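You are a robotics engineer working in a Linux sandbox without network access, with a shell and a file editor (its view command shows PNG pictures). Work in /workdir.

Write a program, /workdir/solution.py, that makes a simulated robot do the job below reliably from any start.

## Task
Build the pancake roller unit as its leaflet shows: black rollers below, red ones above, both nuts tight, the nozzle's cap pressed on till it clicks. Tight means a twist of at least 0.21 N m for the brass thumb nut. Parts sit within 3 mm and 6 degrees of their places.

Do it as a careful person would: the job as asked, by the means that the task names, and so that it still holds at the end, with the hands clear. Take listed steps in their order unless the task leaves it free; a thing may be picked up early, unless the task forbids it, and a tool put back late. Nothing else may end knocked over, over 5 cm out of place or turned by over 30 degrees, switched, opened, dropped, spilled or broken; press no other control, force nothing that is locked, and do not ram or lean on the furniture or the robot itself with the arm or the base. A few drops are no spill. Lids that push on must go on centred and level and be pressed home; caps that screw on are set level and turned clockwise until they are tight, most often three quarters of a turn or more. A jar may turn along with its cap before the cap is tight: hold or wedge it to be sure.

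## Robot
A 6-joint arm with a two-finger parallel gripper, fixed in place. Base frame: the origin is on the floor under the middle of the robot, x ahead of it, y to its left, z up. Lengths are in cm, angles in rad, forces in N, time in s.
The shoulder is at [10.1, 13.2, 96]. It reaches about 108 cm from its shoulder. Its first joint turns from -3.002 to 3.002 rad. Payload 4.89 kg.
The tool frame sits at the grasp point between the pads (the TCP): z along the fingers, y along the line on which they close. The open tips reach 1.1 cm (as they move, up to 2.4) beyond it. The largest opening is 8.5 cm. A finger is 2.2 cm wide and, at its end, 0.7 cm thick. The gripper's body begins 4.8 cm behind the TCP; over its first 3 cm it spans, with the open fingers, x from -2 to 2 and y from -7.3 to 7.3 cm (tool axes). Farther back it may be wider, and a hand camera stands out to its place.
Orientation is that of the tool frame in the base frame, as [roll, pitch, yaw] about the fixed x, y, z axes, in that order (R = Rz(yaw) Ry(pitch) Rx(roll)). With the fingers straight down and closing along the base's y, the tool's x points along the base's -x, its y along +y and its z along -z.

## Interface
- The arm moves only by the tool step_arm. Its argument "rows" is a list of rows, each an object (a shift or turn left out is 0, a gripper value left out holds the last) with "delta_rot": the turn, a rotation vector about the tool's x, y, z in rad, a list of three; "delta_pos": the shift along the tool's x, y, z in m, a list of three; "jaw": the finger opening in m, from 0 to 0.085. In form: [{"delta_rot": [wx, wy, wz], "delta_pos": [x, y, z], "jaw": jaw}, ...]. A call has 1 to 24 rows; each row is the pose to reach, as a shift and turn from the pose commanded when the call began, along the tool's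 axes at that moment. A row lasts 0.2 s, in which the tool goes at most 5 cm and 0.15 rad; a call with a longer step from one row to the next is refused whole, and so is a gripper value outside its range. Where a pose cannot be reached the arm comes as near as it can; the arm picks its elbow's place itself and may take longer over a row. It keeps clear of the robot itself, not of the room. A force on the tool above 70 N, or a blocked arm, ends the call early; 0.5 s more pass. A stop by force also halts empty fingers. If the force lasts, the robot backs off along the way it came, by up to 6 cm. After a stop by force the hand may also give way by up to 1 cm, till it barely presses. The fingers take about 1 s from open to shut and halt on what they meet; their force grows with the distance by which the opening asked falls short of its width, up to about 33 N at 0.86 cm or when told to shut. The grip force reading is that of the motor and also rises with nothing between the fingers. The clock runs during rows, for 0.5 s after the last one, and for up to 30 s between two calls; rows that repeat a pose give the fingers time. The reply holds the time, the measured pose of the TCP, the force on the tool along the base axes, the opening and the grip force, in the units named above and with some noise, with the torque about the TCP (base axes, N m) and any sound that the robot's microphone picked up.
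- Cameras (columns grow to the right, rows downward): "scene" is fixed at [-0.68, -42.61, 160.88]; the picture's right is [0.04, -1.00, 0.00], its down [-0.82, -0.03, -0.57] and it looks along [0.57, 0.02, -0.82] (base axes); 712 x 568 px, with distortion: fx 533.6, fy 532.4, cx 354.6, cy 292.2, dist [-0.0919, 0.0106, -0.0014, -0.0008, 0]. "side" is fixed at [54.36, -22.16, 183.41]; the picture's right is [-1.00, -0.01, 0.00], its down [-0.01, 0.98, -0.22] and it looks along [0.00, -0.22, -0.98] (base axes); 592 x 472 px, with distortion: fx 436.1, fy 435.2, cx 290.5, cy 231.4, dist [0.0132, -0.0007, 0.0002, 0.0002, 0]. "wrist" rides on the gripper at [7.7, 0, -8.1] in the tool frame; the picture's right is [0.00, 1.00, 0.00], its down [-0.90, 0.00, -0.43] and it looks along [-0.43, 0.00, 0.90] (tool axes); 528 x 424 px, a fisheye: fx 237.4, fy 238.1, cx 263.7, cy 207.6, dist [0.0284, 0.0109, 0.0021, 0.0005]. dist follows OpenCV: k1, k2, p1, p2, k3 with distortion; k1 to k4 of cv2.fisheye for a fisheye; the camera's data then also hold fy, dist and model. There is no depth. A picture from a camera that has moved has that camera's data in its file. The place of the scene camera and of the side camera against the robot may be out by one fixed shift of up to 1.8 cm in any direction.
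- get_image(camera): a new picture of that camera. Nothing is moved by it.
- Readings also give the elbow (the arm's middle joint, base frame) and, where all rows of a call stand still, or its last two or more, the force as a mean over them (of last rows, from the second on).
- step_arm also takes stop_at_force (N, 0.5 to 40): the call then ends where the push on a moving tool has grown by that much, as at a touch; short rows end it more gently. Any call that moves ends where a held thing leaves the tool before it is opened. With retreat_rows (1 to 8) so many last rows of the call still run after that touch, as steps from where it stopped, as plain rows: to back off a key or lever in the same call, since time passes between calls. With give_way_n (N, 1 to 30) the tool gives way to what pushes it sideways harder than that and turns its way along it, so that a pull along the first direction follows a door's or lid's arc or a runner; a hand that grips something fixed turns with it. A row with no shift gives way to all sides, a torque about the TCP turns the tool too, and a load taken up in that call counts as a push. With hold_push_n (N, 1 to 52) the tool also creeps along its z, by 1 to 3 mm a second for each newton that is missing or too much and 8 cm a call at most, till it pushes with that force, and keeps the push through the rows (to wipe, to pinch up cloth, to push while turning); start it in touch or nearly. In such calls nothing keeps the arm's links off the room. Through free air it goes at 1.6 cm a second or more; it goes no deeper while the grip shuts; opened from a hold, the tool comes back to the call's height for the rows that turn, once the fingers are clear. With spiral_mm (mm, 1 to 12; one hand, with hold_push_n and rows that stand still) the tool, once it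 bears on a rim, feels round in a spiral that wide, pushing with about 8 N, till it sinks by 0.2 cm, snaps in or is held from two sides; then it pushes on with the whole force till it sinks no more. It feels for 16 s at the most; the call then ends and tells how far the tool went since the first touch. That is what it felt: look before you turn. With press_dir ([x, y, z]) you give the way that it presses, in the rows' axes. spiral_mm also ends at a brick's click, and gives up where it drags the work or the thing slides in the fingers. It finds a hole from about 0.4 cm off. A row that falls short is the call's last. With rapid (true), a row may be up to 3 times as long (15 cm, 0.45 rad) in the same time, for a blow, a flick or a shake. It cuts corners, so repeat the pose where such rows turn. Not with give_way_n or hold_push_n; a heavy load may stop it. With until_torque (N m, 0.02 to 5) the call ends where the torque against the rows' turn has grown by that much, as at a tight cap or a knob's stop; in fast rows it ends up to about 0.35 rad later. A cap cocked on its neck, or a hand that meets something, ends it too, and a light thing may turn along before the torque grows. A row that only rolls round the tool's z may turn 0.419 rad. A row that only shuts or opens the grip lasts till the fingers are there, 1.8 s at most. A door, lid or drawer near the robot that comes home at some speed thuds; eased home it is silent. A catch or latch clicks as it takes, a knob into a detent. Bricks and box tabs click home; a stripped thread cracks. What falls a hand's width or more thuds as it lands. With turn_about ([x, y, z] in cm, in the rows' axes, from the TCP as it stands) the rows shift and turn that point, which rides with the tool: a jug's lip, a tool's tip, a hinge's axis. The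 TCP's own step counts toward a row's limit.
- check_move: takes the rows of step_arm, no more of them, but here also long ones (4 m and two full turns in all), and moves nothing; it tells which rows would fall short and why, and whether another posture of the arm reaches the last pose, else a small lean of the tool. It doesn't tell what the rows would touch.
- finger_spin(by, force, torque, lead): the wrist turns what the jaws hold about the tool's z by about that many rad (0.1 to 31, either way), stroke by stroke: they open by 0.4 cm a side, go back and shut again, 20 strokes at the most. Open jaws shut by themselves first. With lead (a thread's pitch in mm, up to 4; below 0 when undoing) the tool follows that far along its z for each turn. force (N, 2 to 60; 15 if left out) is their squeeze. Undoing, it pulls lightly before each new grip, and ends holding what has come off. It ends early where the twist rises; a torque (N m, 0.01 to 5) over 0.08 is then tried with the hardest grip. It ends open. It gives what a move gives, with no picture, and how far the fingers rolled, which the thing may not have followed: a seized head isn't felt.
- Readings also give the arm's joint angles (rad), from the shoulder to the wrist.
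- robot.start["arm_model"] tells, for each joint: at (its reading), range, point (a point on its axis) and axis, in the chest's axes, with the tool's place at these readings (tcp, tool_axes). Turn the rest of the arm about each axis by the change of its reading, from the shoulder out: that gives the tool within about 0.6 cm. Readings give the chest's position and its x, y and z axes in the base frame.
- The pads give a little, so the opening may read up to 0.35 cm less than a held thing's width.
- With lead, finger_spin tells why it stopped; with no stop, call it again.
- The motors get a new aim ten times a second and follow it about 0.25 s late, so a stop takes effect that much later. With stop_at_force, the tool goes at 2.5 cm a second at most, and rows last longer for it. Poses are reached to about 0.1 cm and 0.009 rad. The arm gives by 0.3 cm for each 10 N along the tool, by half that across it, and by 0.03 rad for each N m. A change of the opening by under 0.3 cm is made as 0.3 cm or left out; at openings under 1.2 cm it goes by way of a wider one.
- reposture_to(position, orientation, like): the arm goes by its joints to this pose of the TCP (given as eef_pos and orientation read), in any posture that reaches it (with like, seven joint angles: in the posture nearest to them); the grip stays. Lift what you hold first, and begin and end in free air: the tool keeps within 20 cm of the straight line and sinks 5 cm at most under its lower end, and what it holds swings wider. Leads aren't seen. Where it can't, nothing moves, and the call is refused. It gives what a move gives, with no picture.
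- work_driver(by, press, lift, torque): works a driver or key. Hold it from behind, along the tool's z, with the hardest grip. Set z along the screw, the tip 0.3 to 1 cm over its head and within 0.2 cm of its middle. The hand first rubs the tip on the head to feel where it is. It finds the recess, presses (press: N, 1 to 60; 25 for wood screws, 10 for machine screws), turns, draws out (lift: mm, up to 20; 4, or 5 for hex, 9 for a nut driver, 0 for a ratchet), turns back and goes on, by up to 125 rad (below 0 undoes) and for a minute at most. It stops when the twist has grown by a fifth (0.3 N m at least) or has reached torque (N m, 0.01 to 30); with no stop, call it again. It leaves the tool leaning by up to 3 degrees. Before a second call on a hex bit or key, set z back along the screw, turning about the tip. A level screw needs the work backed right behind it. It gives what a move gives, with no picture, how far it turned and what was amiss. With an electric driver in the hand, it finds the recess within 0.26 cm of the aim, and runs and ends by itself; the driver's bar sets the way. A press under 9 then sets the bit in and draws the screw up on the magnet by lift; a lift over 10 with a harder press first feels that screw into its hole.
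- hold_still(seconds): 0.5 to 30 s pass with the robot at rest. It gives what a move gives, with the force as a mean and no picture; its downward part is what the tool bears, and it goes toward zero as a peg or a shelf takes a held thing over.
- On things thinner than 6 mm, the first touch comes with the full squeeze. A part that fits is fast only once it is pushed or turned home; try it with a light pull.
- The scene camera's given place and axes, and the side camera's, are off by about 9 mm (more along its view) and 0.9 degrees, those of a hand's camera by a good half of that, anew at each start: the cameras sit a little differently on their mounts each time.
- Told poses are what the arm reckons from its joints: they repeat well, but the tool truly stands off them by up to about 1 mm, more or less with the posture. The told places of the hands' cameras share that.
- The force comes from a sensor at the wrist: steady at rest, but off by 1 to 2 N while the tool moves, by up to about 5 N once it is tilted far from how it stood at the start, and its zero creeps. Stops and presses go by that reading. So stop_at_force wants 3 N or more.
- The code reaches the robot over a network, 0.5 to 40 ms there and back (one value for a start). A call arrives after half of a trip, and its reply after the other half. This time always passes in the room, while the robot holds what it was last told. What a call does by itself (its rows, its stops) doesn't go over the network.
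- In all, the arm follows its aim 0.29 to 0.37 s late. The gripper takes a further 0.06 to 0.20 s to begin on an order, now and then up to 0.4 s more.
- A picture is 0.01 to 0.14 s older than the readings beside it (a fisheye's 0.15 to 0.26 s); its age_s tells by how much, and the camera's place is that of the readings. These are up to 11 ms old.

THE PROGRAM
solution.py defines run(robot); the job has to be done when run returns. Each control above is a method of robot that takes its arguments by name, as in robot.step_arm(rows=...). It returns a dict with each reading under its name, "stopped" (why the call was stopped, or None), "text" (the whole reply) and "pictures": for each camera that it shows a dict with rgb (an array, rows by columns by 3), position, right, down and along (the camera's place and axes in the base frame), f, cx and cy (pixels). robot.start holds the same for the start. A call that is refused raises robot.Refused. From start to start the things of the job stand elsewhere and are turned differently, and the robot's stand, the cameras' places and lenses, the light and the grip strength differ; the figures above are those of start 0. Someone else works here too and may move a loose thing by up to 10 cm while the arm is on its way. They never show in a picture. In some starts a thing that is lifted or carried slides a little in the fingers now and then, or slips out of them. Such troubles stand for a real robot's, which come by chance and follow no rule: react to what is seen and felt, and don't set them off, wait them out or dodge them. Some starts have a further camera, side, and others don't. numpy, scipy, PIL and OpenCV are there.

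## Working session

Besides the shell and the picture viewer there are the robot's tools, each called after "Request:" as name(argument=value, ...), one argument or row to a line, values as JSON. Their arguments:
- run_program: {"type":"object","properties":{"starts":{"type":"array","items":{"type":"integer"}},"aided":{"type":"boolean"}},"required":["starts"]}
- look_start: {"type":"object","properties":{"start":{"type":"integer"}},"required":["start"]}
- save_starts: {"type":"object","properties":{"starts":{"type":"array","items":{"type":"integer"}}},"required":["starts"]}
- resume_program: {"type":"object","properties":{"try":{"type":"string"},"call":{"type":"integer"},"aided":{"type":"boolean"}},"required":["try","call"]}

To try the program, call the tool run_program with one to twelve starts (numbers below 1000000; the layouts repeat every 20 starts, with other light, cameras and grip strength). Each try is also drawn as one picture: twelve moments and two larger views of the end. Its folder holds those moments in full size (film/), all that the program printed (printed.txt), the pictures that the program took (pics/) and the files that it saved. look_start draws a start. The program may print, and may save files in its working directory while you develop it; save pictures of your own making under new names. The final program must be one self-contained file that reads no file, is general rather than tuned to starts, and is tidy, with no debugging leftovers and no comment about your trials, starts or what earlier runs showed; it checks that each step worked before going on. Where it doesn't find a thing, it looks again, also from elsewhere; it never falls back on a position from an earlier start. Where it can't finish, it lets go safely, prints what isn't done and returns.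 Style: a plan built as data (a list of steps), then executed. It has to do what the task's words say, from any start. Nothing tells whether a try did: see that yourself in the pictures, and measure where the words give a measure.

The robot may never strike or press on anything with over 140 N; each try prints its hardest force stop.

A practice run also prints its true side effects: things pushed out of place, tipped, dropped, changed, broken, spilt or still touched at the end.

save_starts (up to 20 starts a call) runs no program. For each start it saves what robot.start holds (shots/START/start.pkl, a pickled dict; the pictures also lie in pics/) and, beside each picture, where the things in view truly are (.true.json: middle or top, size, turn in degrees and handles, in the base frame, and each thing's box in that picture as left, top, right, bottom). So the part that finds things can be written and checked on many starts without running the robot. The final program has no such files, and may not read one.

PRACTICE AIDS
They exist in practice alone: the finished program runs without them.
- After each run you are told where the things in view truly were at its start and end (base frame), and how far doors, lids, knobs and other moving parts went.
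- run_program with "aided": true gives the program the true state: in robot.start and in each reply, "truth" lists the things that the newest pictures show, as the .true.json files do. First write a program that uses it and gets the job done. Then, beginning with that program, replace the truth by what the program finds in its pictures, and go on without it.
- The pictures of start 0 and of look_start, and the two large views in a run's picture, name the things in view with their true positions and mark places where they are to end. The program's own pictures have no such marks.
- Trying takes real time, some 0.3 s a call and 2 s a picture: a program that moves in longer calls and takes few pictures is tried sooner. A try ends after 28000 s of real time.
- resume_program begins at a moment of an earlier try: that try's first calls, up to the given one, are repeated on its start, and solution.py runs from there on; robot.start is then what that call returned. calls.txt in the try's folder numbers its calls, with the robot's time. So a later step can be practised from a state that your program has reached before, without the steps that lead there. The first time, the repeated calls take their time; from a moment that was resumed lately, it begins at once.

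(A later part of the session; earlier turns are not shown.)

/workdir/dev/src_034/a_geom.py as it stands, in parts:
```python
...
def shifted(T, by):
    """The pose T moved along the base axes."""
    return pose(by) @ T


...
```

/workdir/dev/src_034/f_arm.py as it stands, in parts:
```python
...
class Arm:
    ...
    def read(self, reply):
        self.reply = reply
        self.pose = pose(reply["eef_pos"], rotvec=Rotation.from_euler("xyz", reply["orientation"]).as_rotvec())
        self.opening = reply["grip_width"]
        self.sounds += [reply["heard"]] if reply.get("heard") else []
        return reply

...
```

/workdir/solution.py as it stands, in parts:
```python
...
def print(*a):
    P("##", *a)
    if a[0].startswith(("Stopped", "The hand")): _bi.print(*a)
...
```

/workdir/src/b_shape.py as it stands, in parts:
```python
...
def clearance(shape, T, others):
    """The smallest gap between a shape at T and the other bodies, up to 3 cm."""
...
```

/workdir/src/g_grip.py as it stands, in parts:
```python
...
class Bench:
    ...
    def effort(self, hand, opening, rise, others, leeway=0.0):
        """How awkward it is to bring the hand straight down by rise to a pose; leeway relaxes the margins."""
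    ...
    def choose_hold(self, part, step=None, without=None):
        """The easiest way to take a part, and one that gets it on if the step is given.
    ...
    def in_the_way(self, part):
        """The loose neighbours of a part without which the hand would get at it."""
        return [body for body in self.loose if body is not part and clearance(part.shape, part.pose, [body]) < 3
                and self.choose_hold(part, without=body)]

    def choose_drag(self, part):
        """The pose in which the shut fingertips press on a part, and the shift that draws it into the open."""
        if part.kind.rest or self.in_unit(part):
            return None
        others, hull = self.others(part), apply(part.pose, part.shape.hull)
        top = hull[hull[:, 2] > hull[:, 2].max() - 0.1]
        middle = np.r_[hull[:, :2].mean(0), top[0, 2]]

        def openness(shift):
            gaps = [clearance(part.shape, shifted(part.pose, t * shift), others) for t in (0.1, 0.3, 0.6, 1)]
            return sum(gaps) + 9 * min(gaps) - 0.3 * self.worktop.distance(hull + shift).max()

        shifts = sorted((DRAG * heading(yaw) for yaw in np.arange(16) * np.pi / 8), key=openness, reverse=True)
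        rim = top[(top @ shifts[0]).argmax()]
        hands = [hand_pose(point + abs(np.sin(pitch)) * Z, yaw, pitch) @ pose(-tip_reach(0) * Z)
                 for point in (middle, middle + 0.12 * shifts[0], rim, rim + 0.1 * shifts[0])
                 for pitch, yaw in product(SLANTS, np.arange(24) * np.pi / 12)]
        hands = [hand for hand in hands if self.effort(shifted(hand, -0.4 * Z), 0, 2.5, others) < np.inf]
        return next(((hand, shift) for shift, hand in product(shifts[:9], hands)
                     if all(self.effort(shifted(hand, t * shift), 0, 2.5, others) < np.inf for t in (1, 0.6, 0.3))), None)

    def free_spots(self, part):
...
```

```bash
cd /workdir; cp -r src dev/src_037; python3 - <<'E'
p='src/g_grip.py'; s=open(p).read()
old='''        """The loose neighbours of a part without which the hand would get at it."""
        return [body for body in self.loose if body is not part and clearance(part.shape, part.pose, [body]) < 3
                and self.choose_hold(part, without=body)]
'''
new='''        """The loose neighbours of a part without which the hand would get at it; rollers stay in their rack."""
        return [body for body in self.loose if body is not part and not body.kind.rest
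                and clearance(part.shape, part.pose, [body]) < 3 and self.choose_hold(part, without=body)]
'''
assert old in s; s=s.replace(old,new)
old='''        return next(((hand, shift) for shift, hand in product(shifts[:9], hands)
                     if all(self.effort(shifted(hand, t * shift), 0, 2.5, others) < np.inf for t in (1, 0.6, 0.3))), None)
'''
new='''        for shift, hand in product(shifts[:9], hands):
            if all(self.effort(shifted(hand, t * shift), 0, 2.5, others) < np.inf for t in (1, 0.6, 0.3)):
                return hand, shift
        return None
'''
assert old in s; s=s.replace(old,new)
open(p,'w').write(s)
E
python3 mk.py final; awk 'length>120{print FILENAME": "FNR": "length}' solution.py; python3 -m pyflakes solution.py 2>&1 | head; python3 - <<'E'
import ast,re,collections
s=open('/workdir/solution.py').read()
t=ast.parse(s)
names=set()
for n in ast.walk(t):
    if isinstance(n,(ast.FunctionDef,ast.ClassDef)): names.add(n.name)
    if isinstance(n,ast.Name) and isinstance(n.ctx,ast.Store): names.add(n.id)
    if isinstance(n,ast.alias): names.add(n.asname or n.name)
    if isinstance(n,ast.arg): names.add(n.arg)
c=collections.Counter(re.findall(r'\w+',s))
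print([n for n in names if c[n]<2])
E
cat src/a_geom.py src/b_shape.py src/d_view.py src/f_arm.py
```

```text
python3.13: No module named pyflakes
['run']
"""Builds the pancake roller unit in the order of its leaflet.

Lengths are in cm, angles in rad, poses are 4 x 4 matrices in the base frame.
Parts are found by colour and outline, then measured by fitting their edges in
pictures of the hand camera, whose mount is calibrated on the way.
"""
from contextlib import suppress
from copy import copy
from dataclasses import dataclass, replace
from functools import cached_property, lru_cache
from itertools import chain, islice, product

import cv2
import numpy as np
from scipy.spatial.transform import Rotation

X, Y, Z = np.eye(3)


# ---------------------------------------------------------------- geometry

def pose(p=(0, 0, 0), yaw=0.0, rotvec=None):
    T = np.eye(4)
    T[:3, :3] = Rotation.from_rotvec(yaw * Z if rotvec is None else rotvec).as_matrix()
    T[:3, 3] = p
    return T


def shifted(T, by):
    """The pose T moved along the base axes."""
    return pose(by) @ T


def inv(T):
    return np.linalg.inv(T)


def apply(T, points):
    return np.asarray(points, float) @ T[:3, :3].T + T[:3, 3]


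def rotvec_of(R):
    return Rotation.from_matrix(R[:3, :3]).as_rotvec()


def yaw_of(T):
    return np.arctan2(T[1, 0], T[0, 0])


def wrap(angle, period=2 * np.pi):
    return (angle + period / 2) % period - period / 2


def norm(v):
    return np.linalg.norm(v, axis=-1)


def unit(v):
    return v / (norm(v)[..., None] + 1e-12)


def heading(yaw):
    return np.array([np.cos(yaw), np.sin(yaw), 0.0])


def hand_pose(p, yaw, pitch=0.0):
    """Fingers down with the camera's side towards yaw; pitch raises that side."""
    return pose(p, yaw) @ pose(rotvec=np.pi * X) @ pose(rotvec=pitch * Y)


# ------------------------------------------------------------------ shapes

class Shape:
    """Convex solids that hide and collide, and the edges that a picture shows."""

    def __init__(self, spacing=0.4):
        self.spacing = spacing
        self.solids = []
        self.hull = np.zeros((0, 3))
        self.cones = []
        self.edges = np.zeros((0, 4, 3))

    def _edge(self, points, tangent, normal_a, normal_b):
        rows = np.stack(np.broadcast_arrays(points, tangent, normal_a, normal_b), 1)
        self.edges = np.concatenate([self.edges, rows])

    def line(self, a, b, normal_a, normal_b):
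        a, b = np.array(a, float), np.array(b, float)
        count = max(1, int(norm(b - a) / self.spacing))
        steps = (np.arange(count)[:, None] + 1.0) / (count + 1)
        self._edge(a + steps * (b - a), unit(b - a), normal_a, normal_b)
        return self

    def outline(self, polygon, axes, low, high):
        """Edges of an anticlockwise polygon in axes[:2], drawn out along axes[2]."""
        u, v, w = axes
        points = np.array(polygon, float) @ np.array([u, v])
        sides = unit(np.roll(points, -1, 0) - points)
        normals = np.cross(sides, np.cross(u, v))
        for i, a in enumerate(points):
            b = points[(i + 1) % len(points)]
            self.line(a + low * w, b + low * w, normals[i], -w)
            self.line(a + high * w, b + high * w, normals[i], w)
            if sides[i] @ sides[i - 1] < 0.87:
                self.line(a + low * w, a + high * w, normals[i], normals[i - 1])
        return self

    def prism(self, polygon, axes, low, high, edges=True):
        u, v, w = axes
        points = np.array(polygon, float) @ np.array([u, v])
        normals = np.cross(unit(np.roll(points, -1, 0) - points), np.cross(u, v))
        self.solids.append((np.vstack([normals, w, -w]),
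                            np.r_[(normals * points).sum(1), high, -low]))
        ends = [points + low * w, points + high * w]
        for a, b in [ends] + [(end, np.roll(end, 1, 0)) for end in ends]:
            count = int(min(norm(b - a).max(), 24)) + 2
            self.hull = np.vstack([self.hull, *np.linspace(a, b, count)])
        self.hull = np.vstack([self.hull, np.mean(ends, (0, 1))])
        return self.outline(polygon, axes, low, high) if edges else self

    def box(self, xs, ys, zs, edges=True):
        polygon = [(xs[0], ys[0]), (xs[1], ys[0]), (xs[1], ys[1]), (xs[0], ys[1])]
        return self.prism(polygon, (X, Y, Z), *zs, edges=edges)

    def circle(self, centre, radius, axis=Z, faces=((0, 1), (0, 1))):
        """The edge between two faces, whose normals are given outwards and along the axis."""
        count = max(12, int(2 * np.pi * radius / self.spacing))
        angles = 2 * np.pi * (np.arange(count)[:, None] + 0.5) / count
        out = np.cos(angles) * Y + np.sin(angles) * np.cross(axis, Y)
        self._edge(np.array(centre) + radius * out, np.cross(axis, out), *(a * out + b * axis for a, b in faces))
        return self

    def lathe(self, profile, centre=(0, 0, 0), axis=Z):
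        """A round solid whose profile, as (radius, height), is given from the bottom up."""
        centre, side = np.array(centre, float), np.cross(axis, Y)
        points = np.array([(0, profile[0][1]), *profile, (0, profile[-1][1])], float)
        normals = unit(np.diff(points, axis=0))[:, ::-1] * [1, -1]
        angles = np.arange(12) * np.pi / 6
        for i, (radius, height) in enumerate(profile):
            self.circle(centre + height * axis, radius, axis, normals[i:i + 2])
        for (below, low), (above, high) in zip(profile, profile[1:]):
            if high > low:
                ring = min(below, above) * np.c_[np.cos(angles), np.sin(angles)] + [centre @ Y, centre @ side]
                self.prism(ring, (Y, side, axis), low, high, False)
            if high > low + 0.45:
                self.cones.append((centre + low * axis, centre + high * axis, below, above))
        return self

    def moved(self, T):
        shape, R = Shape(self.spacing), T[:3, :3]
        shape.solids = [(normals @ R.T, offsets + normals @ R.T @ T[:3, 3]) for normals, offsets in self.solids]
        shape.hull = apply(T, self.hull)
        shape.cones = [(apply(T, start), apply(T, end), *radii) for start, end, *radii in self.cones]
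        shape.edges = self.edges @ R.T + np.outer([1, 0, 0, 0], T[:3, 3])
        return shape

    def samples(self, eye):
        """Edge points that face the eye, their directions, and their outward sides."""
        points, tangents, a, b = self.edges.transpose(1, 0, 2)
        sight = unit(eye - points)
        face_a, face_b = (a * sight).sum(1), (b * sight).sum(1)
        keep = np.maximum(face_a, face_b) > 0.05
        rim = np.minimum(face_a, face_b) < 0.05
        found = [(points[keep], tangents[keep], ((a + b) * rim[:, None])[keep])]
        for start, end, below, above in self.cones:
            axis, length = unit(end - start), norm(end - start)
            level = (eye - start) @ axis
            across = eye - start - level * axis
            near = (below + (above - below) * level / length) / (norm(across) + 1e-9)
            if abs(near) > 0.77:
                continue
            count = max(2, int(length / self.spacing))
            steps = (np.arange(count)[:, None] + 1.0) / (count + 1)
            for sign in (-1, 1):
                out = near * unit(across) + sign * np.sqrt(1 - near ** 2) * np.cross(axis, unit(across))
                a, b = start + below * out, end + above * out
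                found.append((a + steps * (b - a), np.tile(unit(b - a), (count, 1)), np.tile(out, (count, 1))))
        return [np.concatenate(column) for column in zip(*found)]

    def hides(self, eye, points, margin):
        """Which points lie behind the solids, grown by margin, as seen from the eye."""
        def behind(normals, offsets):
            slope = (points - eye) @ normals.T
            room = offsets + margin - normals @ eye
            reach = room / np.where(np.abs(slope) < 1e-9, 1e-9, slope)
            enter = np.where(slope < 0, reach, 0).max(1)
            leave = np.where(slope >= 0, reach, 1).min(1)
            return enter < np.minimum(leave, 1)

        boxed = behind(*self.bounds)
        return np.any([behind(*solid) for solid in self.solids], 0) if boxed.any() else boxed

    @cached_property
    def bounds(self):
        return np.vstack([np.eye(3), -np.eye(3)]), np.r_[self.hull.max(0), -self.hull.min(0)] + 0.1

    def distance(self, points):
        """About how far each point lies outside the solids."""
        gaps = [(points @ normals.T - offsets).max(1) for normals, offsets in self.solids]
        return np.min(gaps, 0)


def clearance(shape, T, others):
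    """The smallest gap between a shape at T and the other bodies, up to 3 cm."""
    gaps = [3.0]
    for other in others:
        between = inv(T) @ other.pose
        for solid, points in ((shape, apply(between, other.shape.hull)),
                              (other.shape, apply(inv(between), shape.hull))):
            near = ((points > solid.hull.min(0) - 3) & (points < solid.hull.max(0) + 3)).all(1)
            if near.any():
                gaps.append(solid.distance(points[near]).min())
    return min(gaps)


# ---------------------------------------------------------------- pictures

class View:
    """A picture with its lens, its told pose and the correction of its mount."""

    def __init__(self, picture, mount=None):
        self.rgb = np.asarray(picture["rgb"])[..., :3].astype(np.float32)
        axes = np.array([picture["right"], picture["down"], picture["along"]], float).T
        self.told = pose(picture["position"], rotvec=rotvec_of(axes))
        self.mount = np.eye(4) if mount is None else mount
        self.focal = np.array([picture["f"], picture.get("fy", picture["f"])])
        self.centre = np.array([picture["cx"], picture["cy"]])
        self.dist = np.array(picture.get("dist", np.zeros(5)), float)
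        self.fisheye = picture.get("model") == "fisheye"
        self.size = np.array(self.rgb.shape[1::-1])
        self.blockers = []

    @cached_property
    def tints(self):
        """Log red/green, log blue/green and log lightness against the picture's grey."""
        logs = np.log(self.rgb + 8)
        tints = np.dstack([logs[..., 0] - logs[..., 1], logs[..., 2] - logs[..., 1], logs.mean(-1)])
        middling = tints[(self.rgb.min(-1) > 60) & (self.rgb.max(-1) < 225)][::7]
        grey = np.zeros(3)
        for radius in (0.2, 0.12, 0.08):
            near = middling[norm(middling[:, :2] - grey[:2]) < radius]
            grey = np.median(near, 0) if len(near) else np.r_[grey[:2], tints[..., 2].mean()]
        return (tints - grey).astype(np.float32)

    def likeness(self, colour):
        """For each pixel, how well it fits the ranges of a colour, from 0 to 1."""
        low, high = np.float32(colour).T
        beyond = np.maximum(low - self.tints, self.tints - high) / np.float32([0.05, 0.05, 0.15])
        return np.clip(1 - beyond.max(-1), 0, 1)

    @property
    def pose(self):
        return self.told @ self.mount

    @property
    def eye(self):
        return self.pose[:3, 3]

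    def project(self, points):
        x, y, z = np.moveaxis((points - self.eye) @ self.pose[:3, :3], -1, 0)
        if self.fisheye:
            r = np.hypot(x, y) + 1e-9
            angle = np.arctan2(r, z)
            scale = angle * np.polyval(np.r_[self.dist[3::-1], 1], angle ** 2) / r
            flat = x * scale, y * scale
        else:
            z = np.maximum(z, 1e-3)
            x, y = np.clip(x / z, -1.3, 1.3), np.clip(y / z, -1.3, 1.3)
            k1, k2, p1, p2, k3 = self.dist
            r2 = x * x + y * y
            scale = np.polyval([k3, k2, k1, 1], r2)
            flat = (x * scale + 2 * p1 * x * y + p2 * (r2 + 2 * x * x),
                    y * scale + 2 * p2 * x * y + p1 * (r2 + 2 * y * y))
        return np.stack(flat, -1) * self.focal + self.centre

    def shows(self, points, border=4):
        """Which points lie inside the picture."""
        pixels = self.project(points)
        inside = ((pixels > border) & (pixels < self.size - 1 - border)).all(-1)
        if self.fisheye:
            inside &= norm(pixels - self.centre) < 0.5 * self.size[0] - border
        return inside

    def sees(self, points, others=()):
        """Which points lie inside the picture and are hidden by nothing known."""
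        seen = self.shows(points)
        for shape, T, margin in self.blockers + list(others):
            back = inv(T)
            seen[seen] = ~shape.hides(apply(back, self.eye), apply(back, points[seen]), margin)
        return seen

    def sample(self, pixels, image=None):
        pixels = pixels.astype(np.float32)
        return cv2.remap(self.rgb if image is None else image, pixels[..., 0], pixels[..., 1],
                         cv2.INTER_LINEAR, borderMode=cv2.BORDER_REPLICATE)


# ------------------------------------------------------------ edge fitting

STEP = 0.5


class Edges:
    """Contrast along the normals of a shape's edges in one view."""

    def __init__(self, view, shape, T, reach, others=()):
        points, tangents, outward = shape.samples(apply(inv(T), view.eye))
        points, tangents, outward = apply(T, points), tangents @ T[:3, :3].T, outward @ T[:3, :3].T
        seen = view.sees(points, [(shape, T, -0.03), *others])
        self.view, self.points, self.count = view, points[seen], int(seen.sum())
        self.offsets = np.arange(-reach - STEP, reach + 1.5 * STEP, STEP)
        if not self.count:
            return
        pixels = view.project(self.points)
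        slopes = np.stack([(view.project(self.points + 0.01 * e) - pixels) / 0.01 for e in (X, Y, Z)], -1)
        along = unit(np.einsum("nij,nj->ni", slopes, tangents[seen]))
        normal = np.c_[along[:, 1], -along[:, 0]]
        self.gain = np.einsum("ni,nij->nj", normal, slopes)
        side = np.sign((self.gain * outward[seen]).sum(1))
        side[side == 0] = 1
        normal, self.gain = normal * side[:, None], self.gain * side[:, None]
        steps = np.arange(-reach - 2 * STEP, reach + 2.5 * STEP, STEP)
        lines = pixels[:, None] + steps[:, None] * normal[:, None]
        colours = sum(view.sample(lines + k * along[:, None]) for k in (-1, 0, 1)) / 3
        level = np.sqrt(colours + 20) * 20
        self.contrast = norm(level[:, 2:] - level[:, :-2]) / np.sqrt(3)

    def peaks(self, spread):
        """The offset of the likeliest edge on each normal, and how much it counts."""
        c, rows = self.contrast, np.arange(self.count)
        crest = (c[:, 1:-1] >= c[:, :-2]) & (c[:, 1:-1] > c[:, 2:])
        worth = crest * np.sqrt(c[:, 1:-1]) * np.exp(-0.5 * (self.offsets[1:-1] / spread) ** 2)
        i = worth.argmax(1) + 1
        left, top, right = c[rows, i - 1], c[rows, i], c[rows, i + 1]
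        fine = 0.5 * (left - right) / np.minimum(left - 2 * top + right, -1e-6)
        weight = np.clip((top - 2.5) / 6, 0, 1) * (worth.max(1) > 0)
        return self.offsets[i] + STEP * np.clip(fine, -1, 1), weight

    def by_body(self, T):
        """Pixels per shift and turn of the body, along its own axes."""
        R = T[:3, :3]
        return np.hstack([self.gain @ R, np.cross(self.points - T[:3, 3], self.gain) @ R])

    def by_mount(self):
        return -self.by_body(self.view.pose)


def nudge(T, twist):
    return T @ pose(twist[:3], rotvec=twist[3:])


# --------------------------------------------------------------------- arm

SHOULDER = np.array([6.0, 0.0, 96.0])
SIDE_OFFSET, ARM_LENGTH, WRIST_LENGTH, HAND_LENGTH = 13.35, 81.0, 10.0, 24.2
WRIST_RADIUS, ROLL_LIMIT = 6.5, 2.95
ROW_SHIFT, ROW_TURN, CALL_ROWS = 4.0, 0.14, 20


class Trouble(Exception):
    """A step did not work as it should."""


class OutOfReach(Trouble):
    """The arm fell short of a pose."""


class Lost(Trouble):
    """A part is no longer where it was known to be."""

    def __init__(self, how, near):
        super().__init__(how)
        self.near = near


def wrist_frame(position, fingers):
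    """The centre of the wrist, the arm's radial direction, and the wrist's axis."""
    centre = position - HAND_LENGTH * fingers - SHOULDER
    bearing = np.arctan2(centre[1], centre[0]) - np.arcsin(SIDE_OFFSET / max(norm(centre[:2]), 20))
    return centre, heading(bearing), unit(np.cross(fingers, heading(bearing + np.pi / 2)))


def wrist_joints(T):
    """The middles of the wrist's three housings."""
    centre, radial, axis = wrist_frame(T[:3, 3], T[:3, 2])
    first = centre - WRIST_LENGTH * axis
    return SHOULDER + [centre, first, first - SIDE_OFFSET * np.cross(Z, radial)]


def spare_reach(T):
    centre, radial, axis = wrist_frame(T[:3, 3], T[:3, 2])
    centre = centre - WRIST_LENGTH * axis
    return ARM_LENGTH - np.hypot(centre @ radial, centre[2])


def roll_of(T):
    """The angle of the last joint."""
    axis = wrist_frame(T[:3, 3], T[:3, 2])[2]
    return np.arctan2(np.cross(T[:3, 0], axis) @ T[:3, 2], -axis @ T[:3, 0])


def reachable(T, spare=0.0):
    return spare_reach(T) >= spare and abs(roll_of(T)) <= ROLL_LIMIT


def drawn_in(T):
    """The pose T, moved towards the shoulder if the arm is too short for it."""
    for _ in range(4):
        T = shifted(T, min(spare_reach(T), 0) * unit((T[:3, 3] - SHOULDER) * [1, 1, 0]))
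    return T


def straight(a, b, step=ROW_SHIFT):
    """Poses from a to b along a line."""
    change = inv(a) @ b
    shift, turn = change[:3, 3], rotvec_of(change)
    count = int(max(norm(shift) / step, norm(turn) / ROW_TURN)) + 1
    return [a @ pose(shift * k / count, rotvec=turn * k / count) for k in range(1, count + 1)]


def joined(poses, step=ROW_SHIFT):
    return [T for a, b in zip(poses, poses[1:]) for T in straight(a, b, step)]


def nearest(poses, T):
    return min(poses, key=lambda other: norm((other - T)[:3, 3]))


def upward(T, height):
    """Poses from T up by height, drawn in where the arm is too short."""
    return [T] + [drawn_in(shifted(T, h * Z)) for h in np.linspace(0, height, int(height / 2.5) + 2)[1:]]


def sweep(a, b):
    """Poses from a to b that turn the way which keeps the last joint off its stop."""
    short, paths = wrap(yaw_of(b) - yaw_of(a)), []
    for turn in (short, short - np.copysign(2 * np.pi, short)):
        lean = rotvec_of(inv(a) @ pose(yaw=-turn) @ b)
        count = int(max(norm((b - a)[:3, 3]) / 3.3, (abs(turn) + norm(lean)) / 0.13)) + 1
        path = []
        for t in np.linspace(0, 1, count + 1):
            T = pose(yaw=t * turn) @ a @ pose(rotvec=t * lean)
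            T[:3, 3] = (a + t * (b - a))[:3, 3]
            path.append(drawn_in(T))
        paths.append(path)
    return min(paths, key=lambda path: np.abs(np.diff([roll_of(T) for T in path])).max() > np.pi)


def fan(centre, depths, widths):
    """Rows of points before and behind centre as seen from the shoulder, in a zigzag."""
    offset = centre - SHOULDER
    distances, bearing = np.maximum(norm(offset[:2]) + np.array(depths), 38), np.arctan2(offset[1], offset[0])
    return np.array([SHOULDER + distance * heading(bearing + width / distance)
                     for row, distance in enumerate(distances) for width in widths[::(-1) ** row]])


class Arm:
    """Moves the hand to poses in the base frame and keeps its last readings."""

    def __init__(self, robot):
        self.robot, self.sounds = robot, []
        self.read(robot.start)
        self.aim = self.pose

    def read(self, reply):
        self.reply = reply
        self.pose = pose(reply["eef_pos"], rotvec=Rotation.from_euler("xyz", reply["orientation"]).as_rotvec())
        self.opening = reply["grip_width"]
        self.sounds += [reply["heard"]] if reply.get("heard") else []
        return reply

    def follow(self, path, jaw=None, rest=0, **options):
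        """Runs through the poses; False if the arm was stopped on the way."""
        path = path + path[-1:] * rest
        while path:
            count = len(path) if len(path) <= CALL_ROWS + rest and len(path) <= 22 else CALL_ROWS
            chunk, path = path[:count], path[count:]
            changes = [inv(self.aim) @ T for T in chunk]
            rows = [{"delta_pos": (T[:3, 3] / 100).tolist(), "delta_rot": rotvec_of(T).tolist()}
                    for T in changes]
            if jaw is not None:
                rows[0]["jaw"] = float(jaw) / 100
            reply = self.read(self.robot.step_arm(rows=rows, **options))
            if reply["stopped"] or "out of reach" in reply["text"]:
                on_line = "row's line" in (reply["stopped"] or "")
                self.aim = nearest(straight(self.aim, chunk[-1], 0.01), self.pose) if on_line else self.pose
                return False
            self.aim = chunk[-1]
        return True

    def settle(self):
        """Draws the aim towards the reading if nothing pushes on the hand, lest relative moves add up to a drift."""
        if norm(self.reply["force"]) < 2.5:
            miss = inv(self.aim) @ self.pose
            self.aim = nudge(self.aim, 0.4 * np.r_[miss[:3, 3], rotvec_of(miss)])
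```

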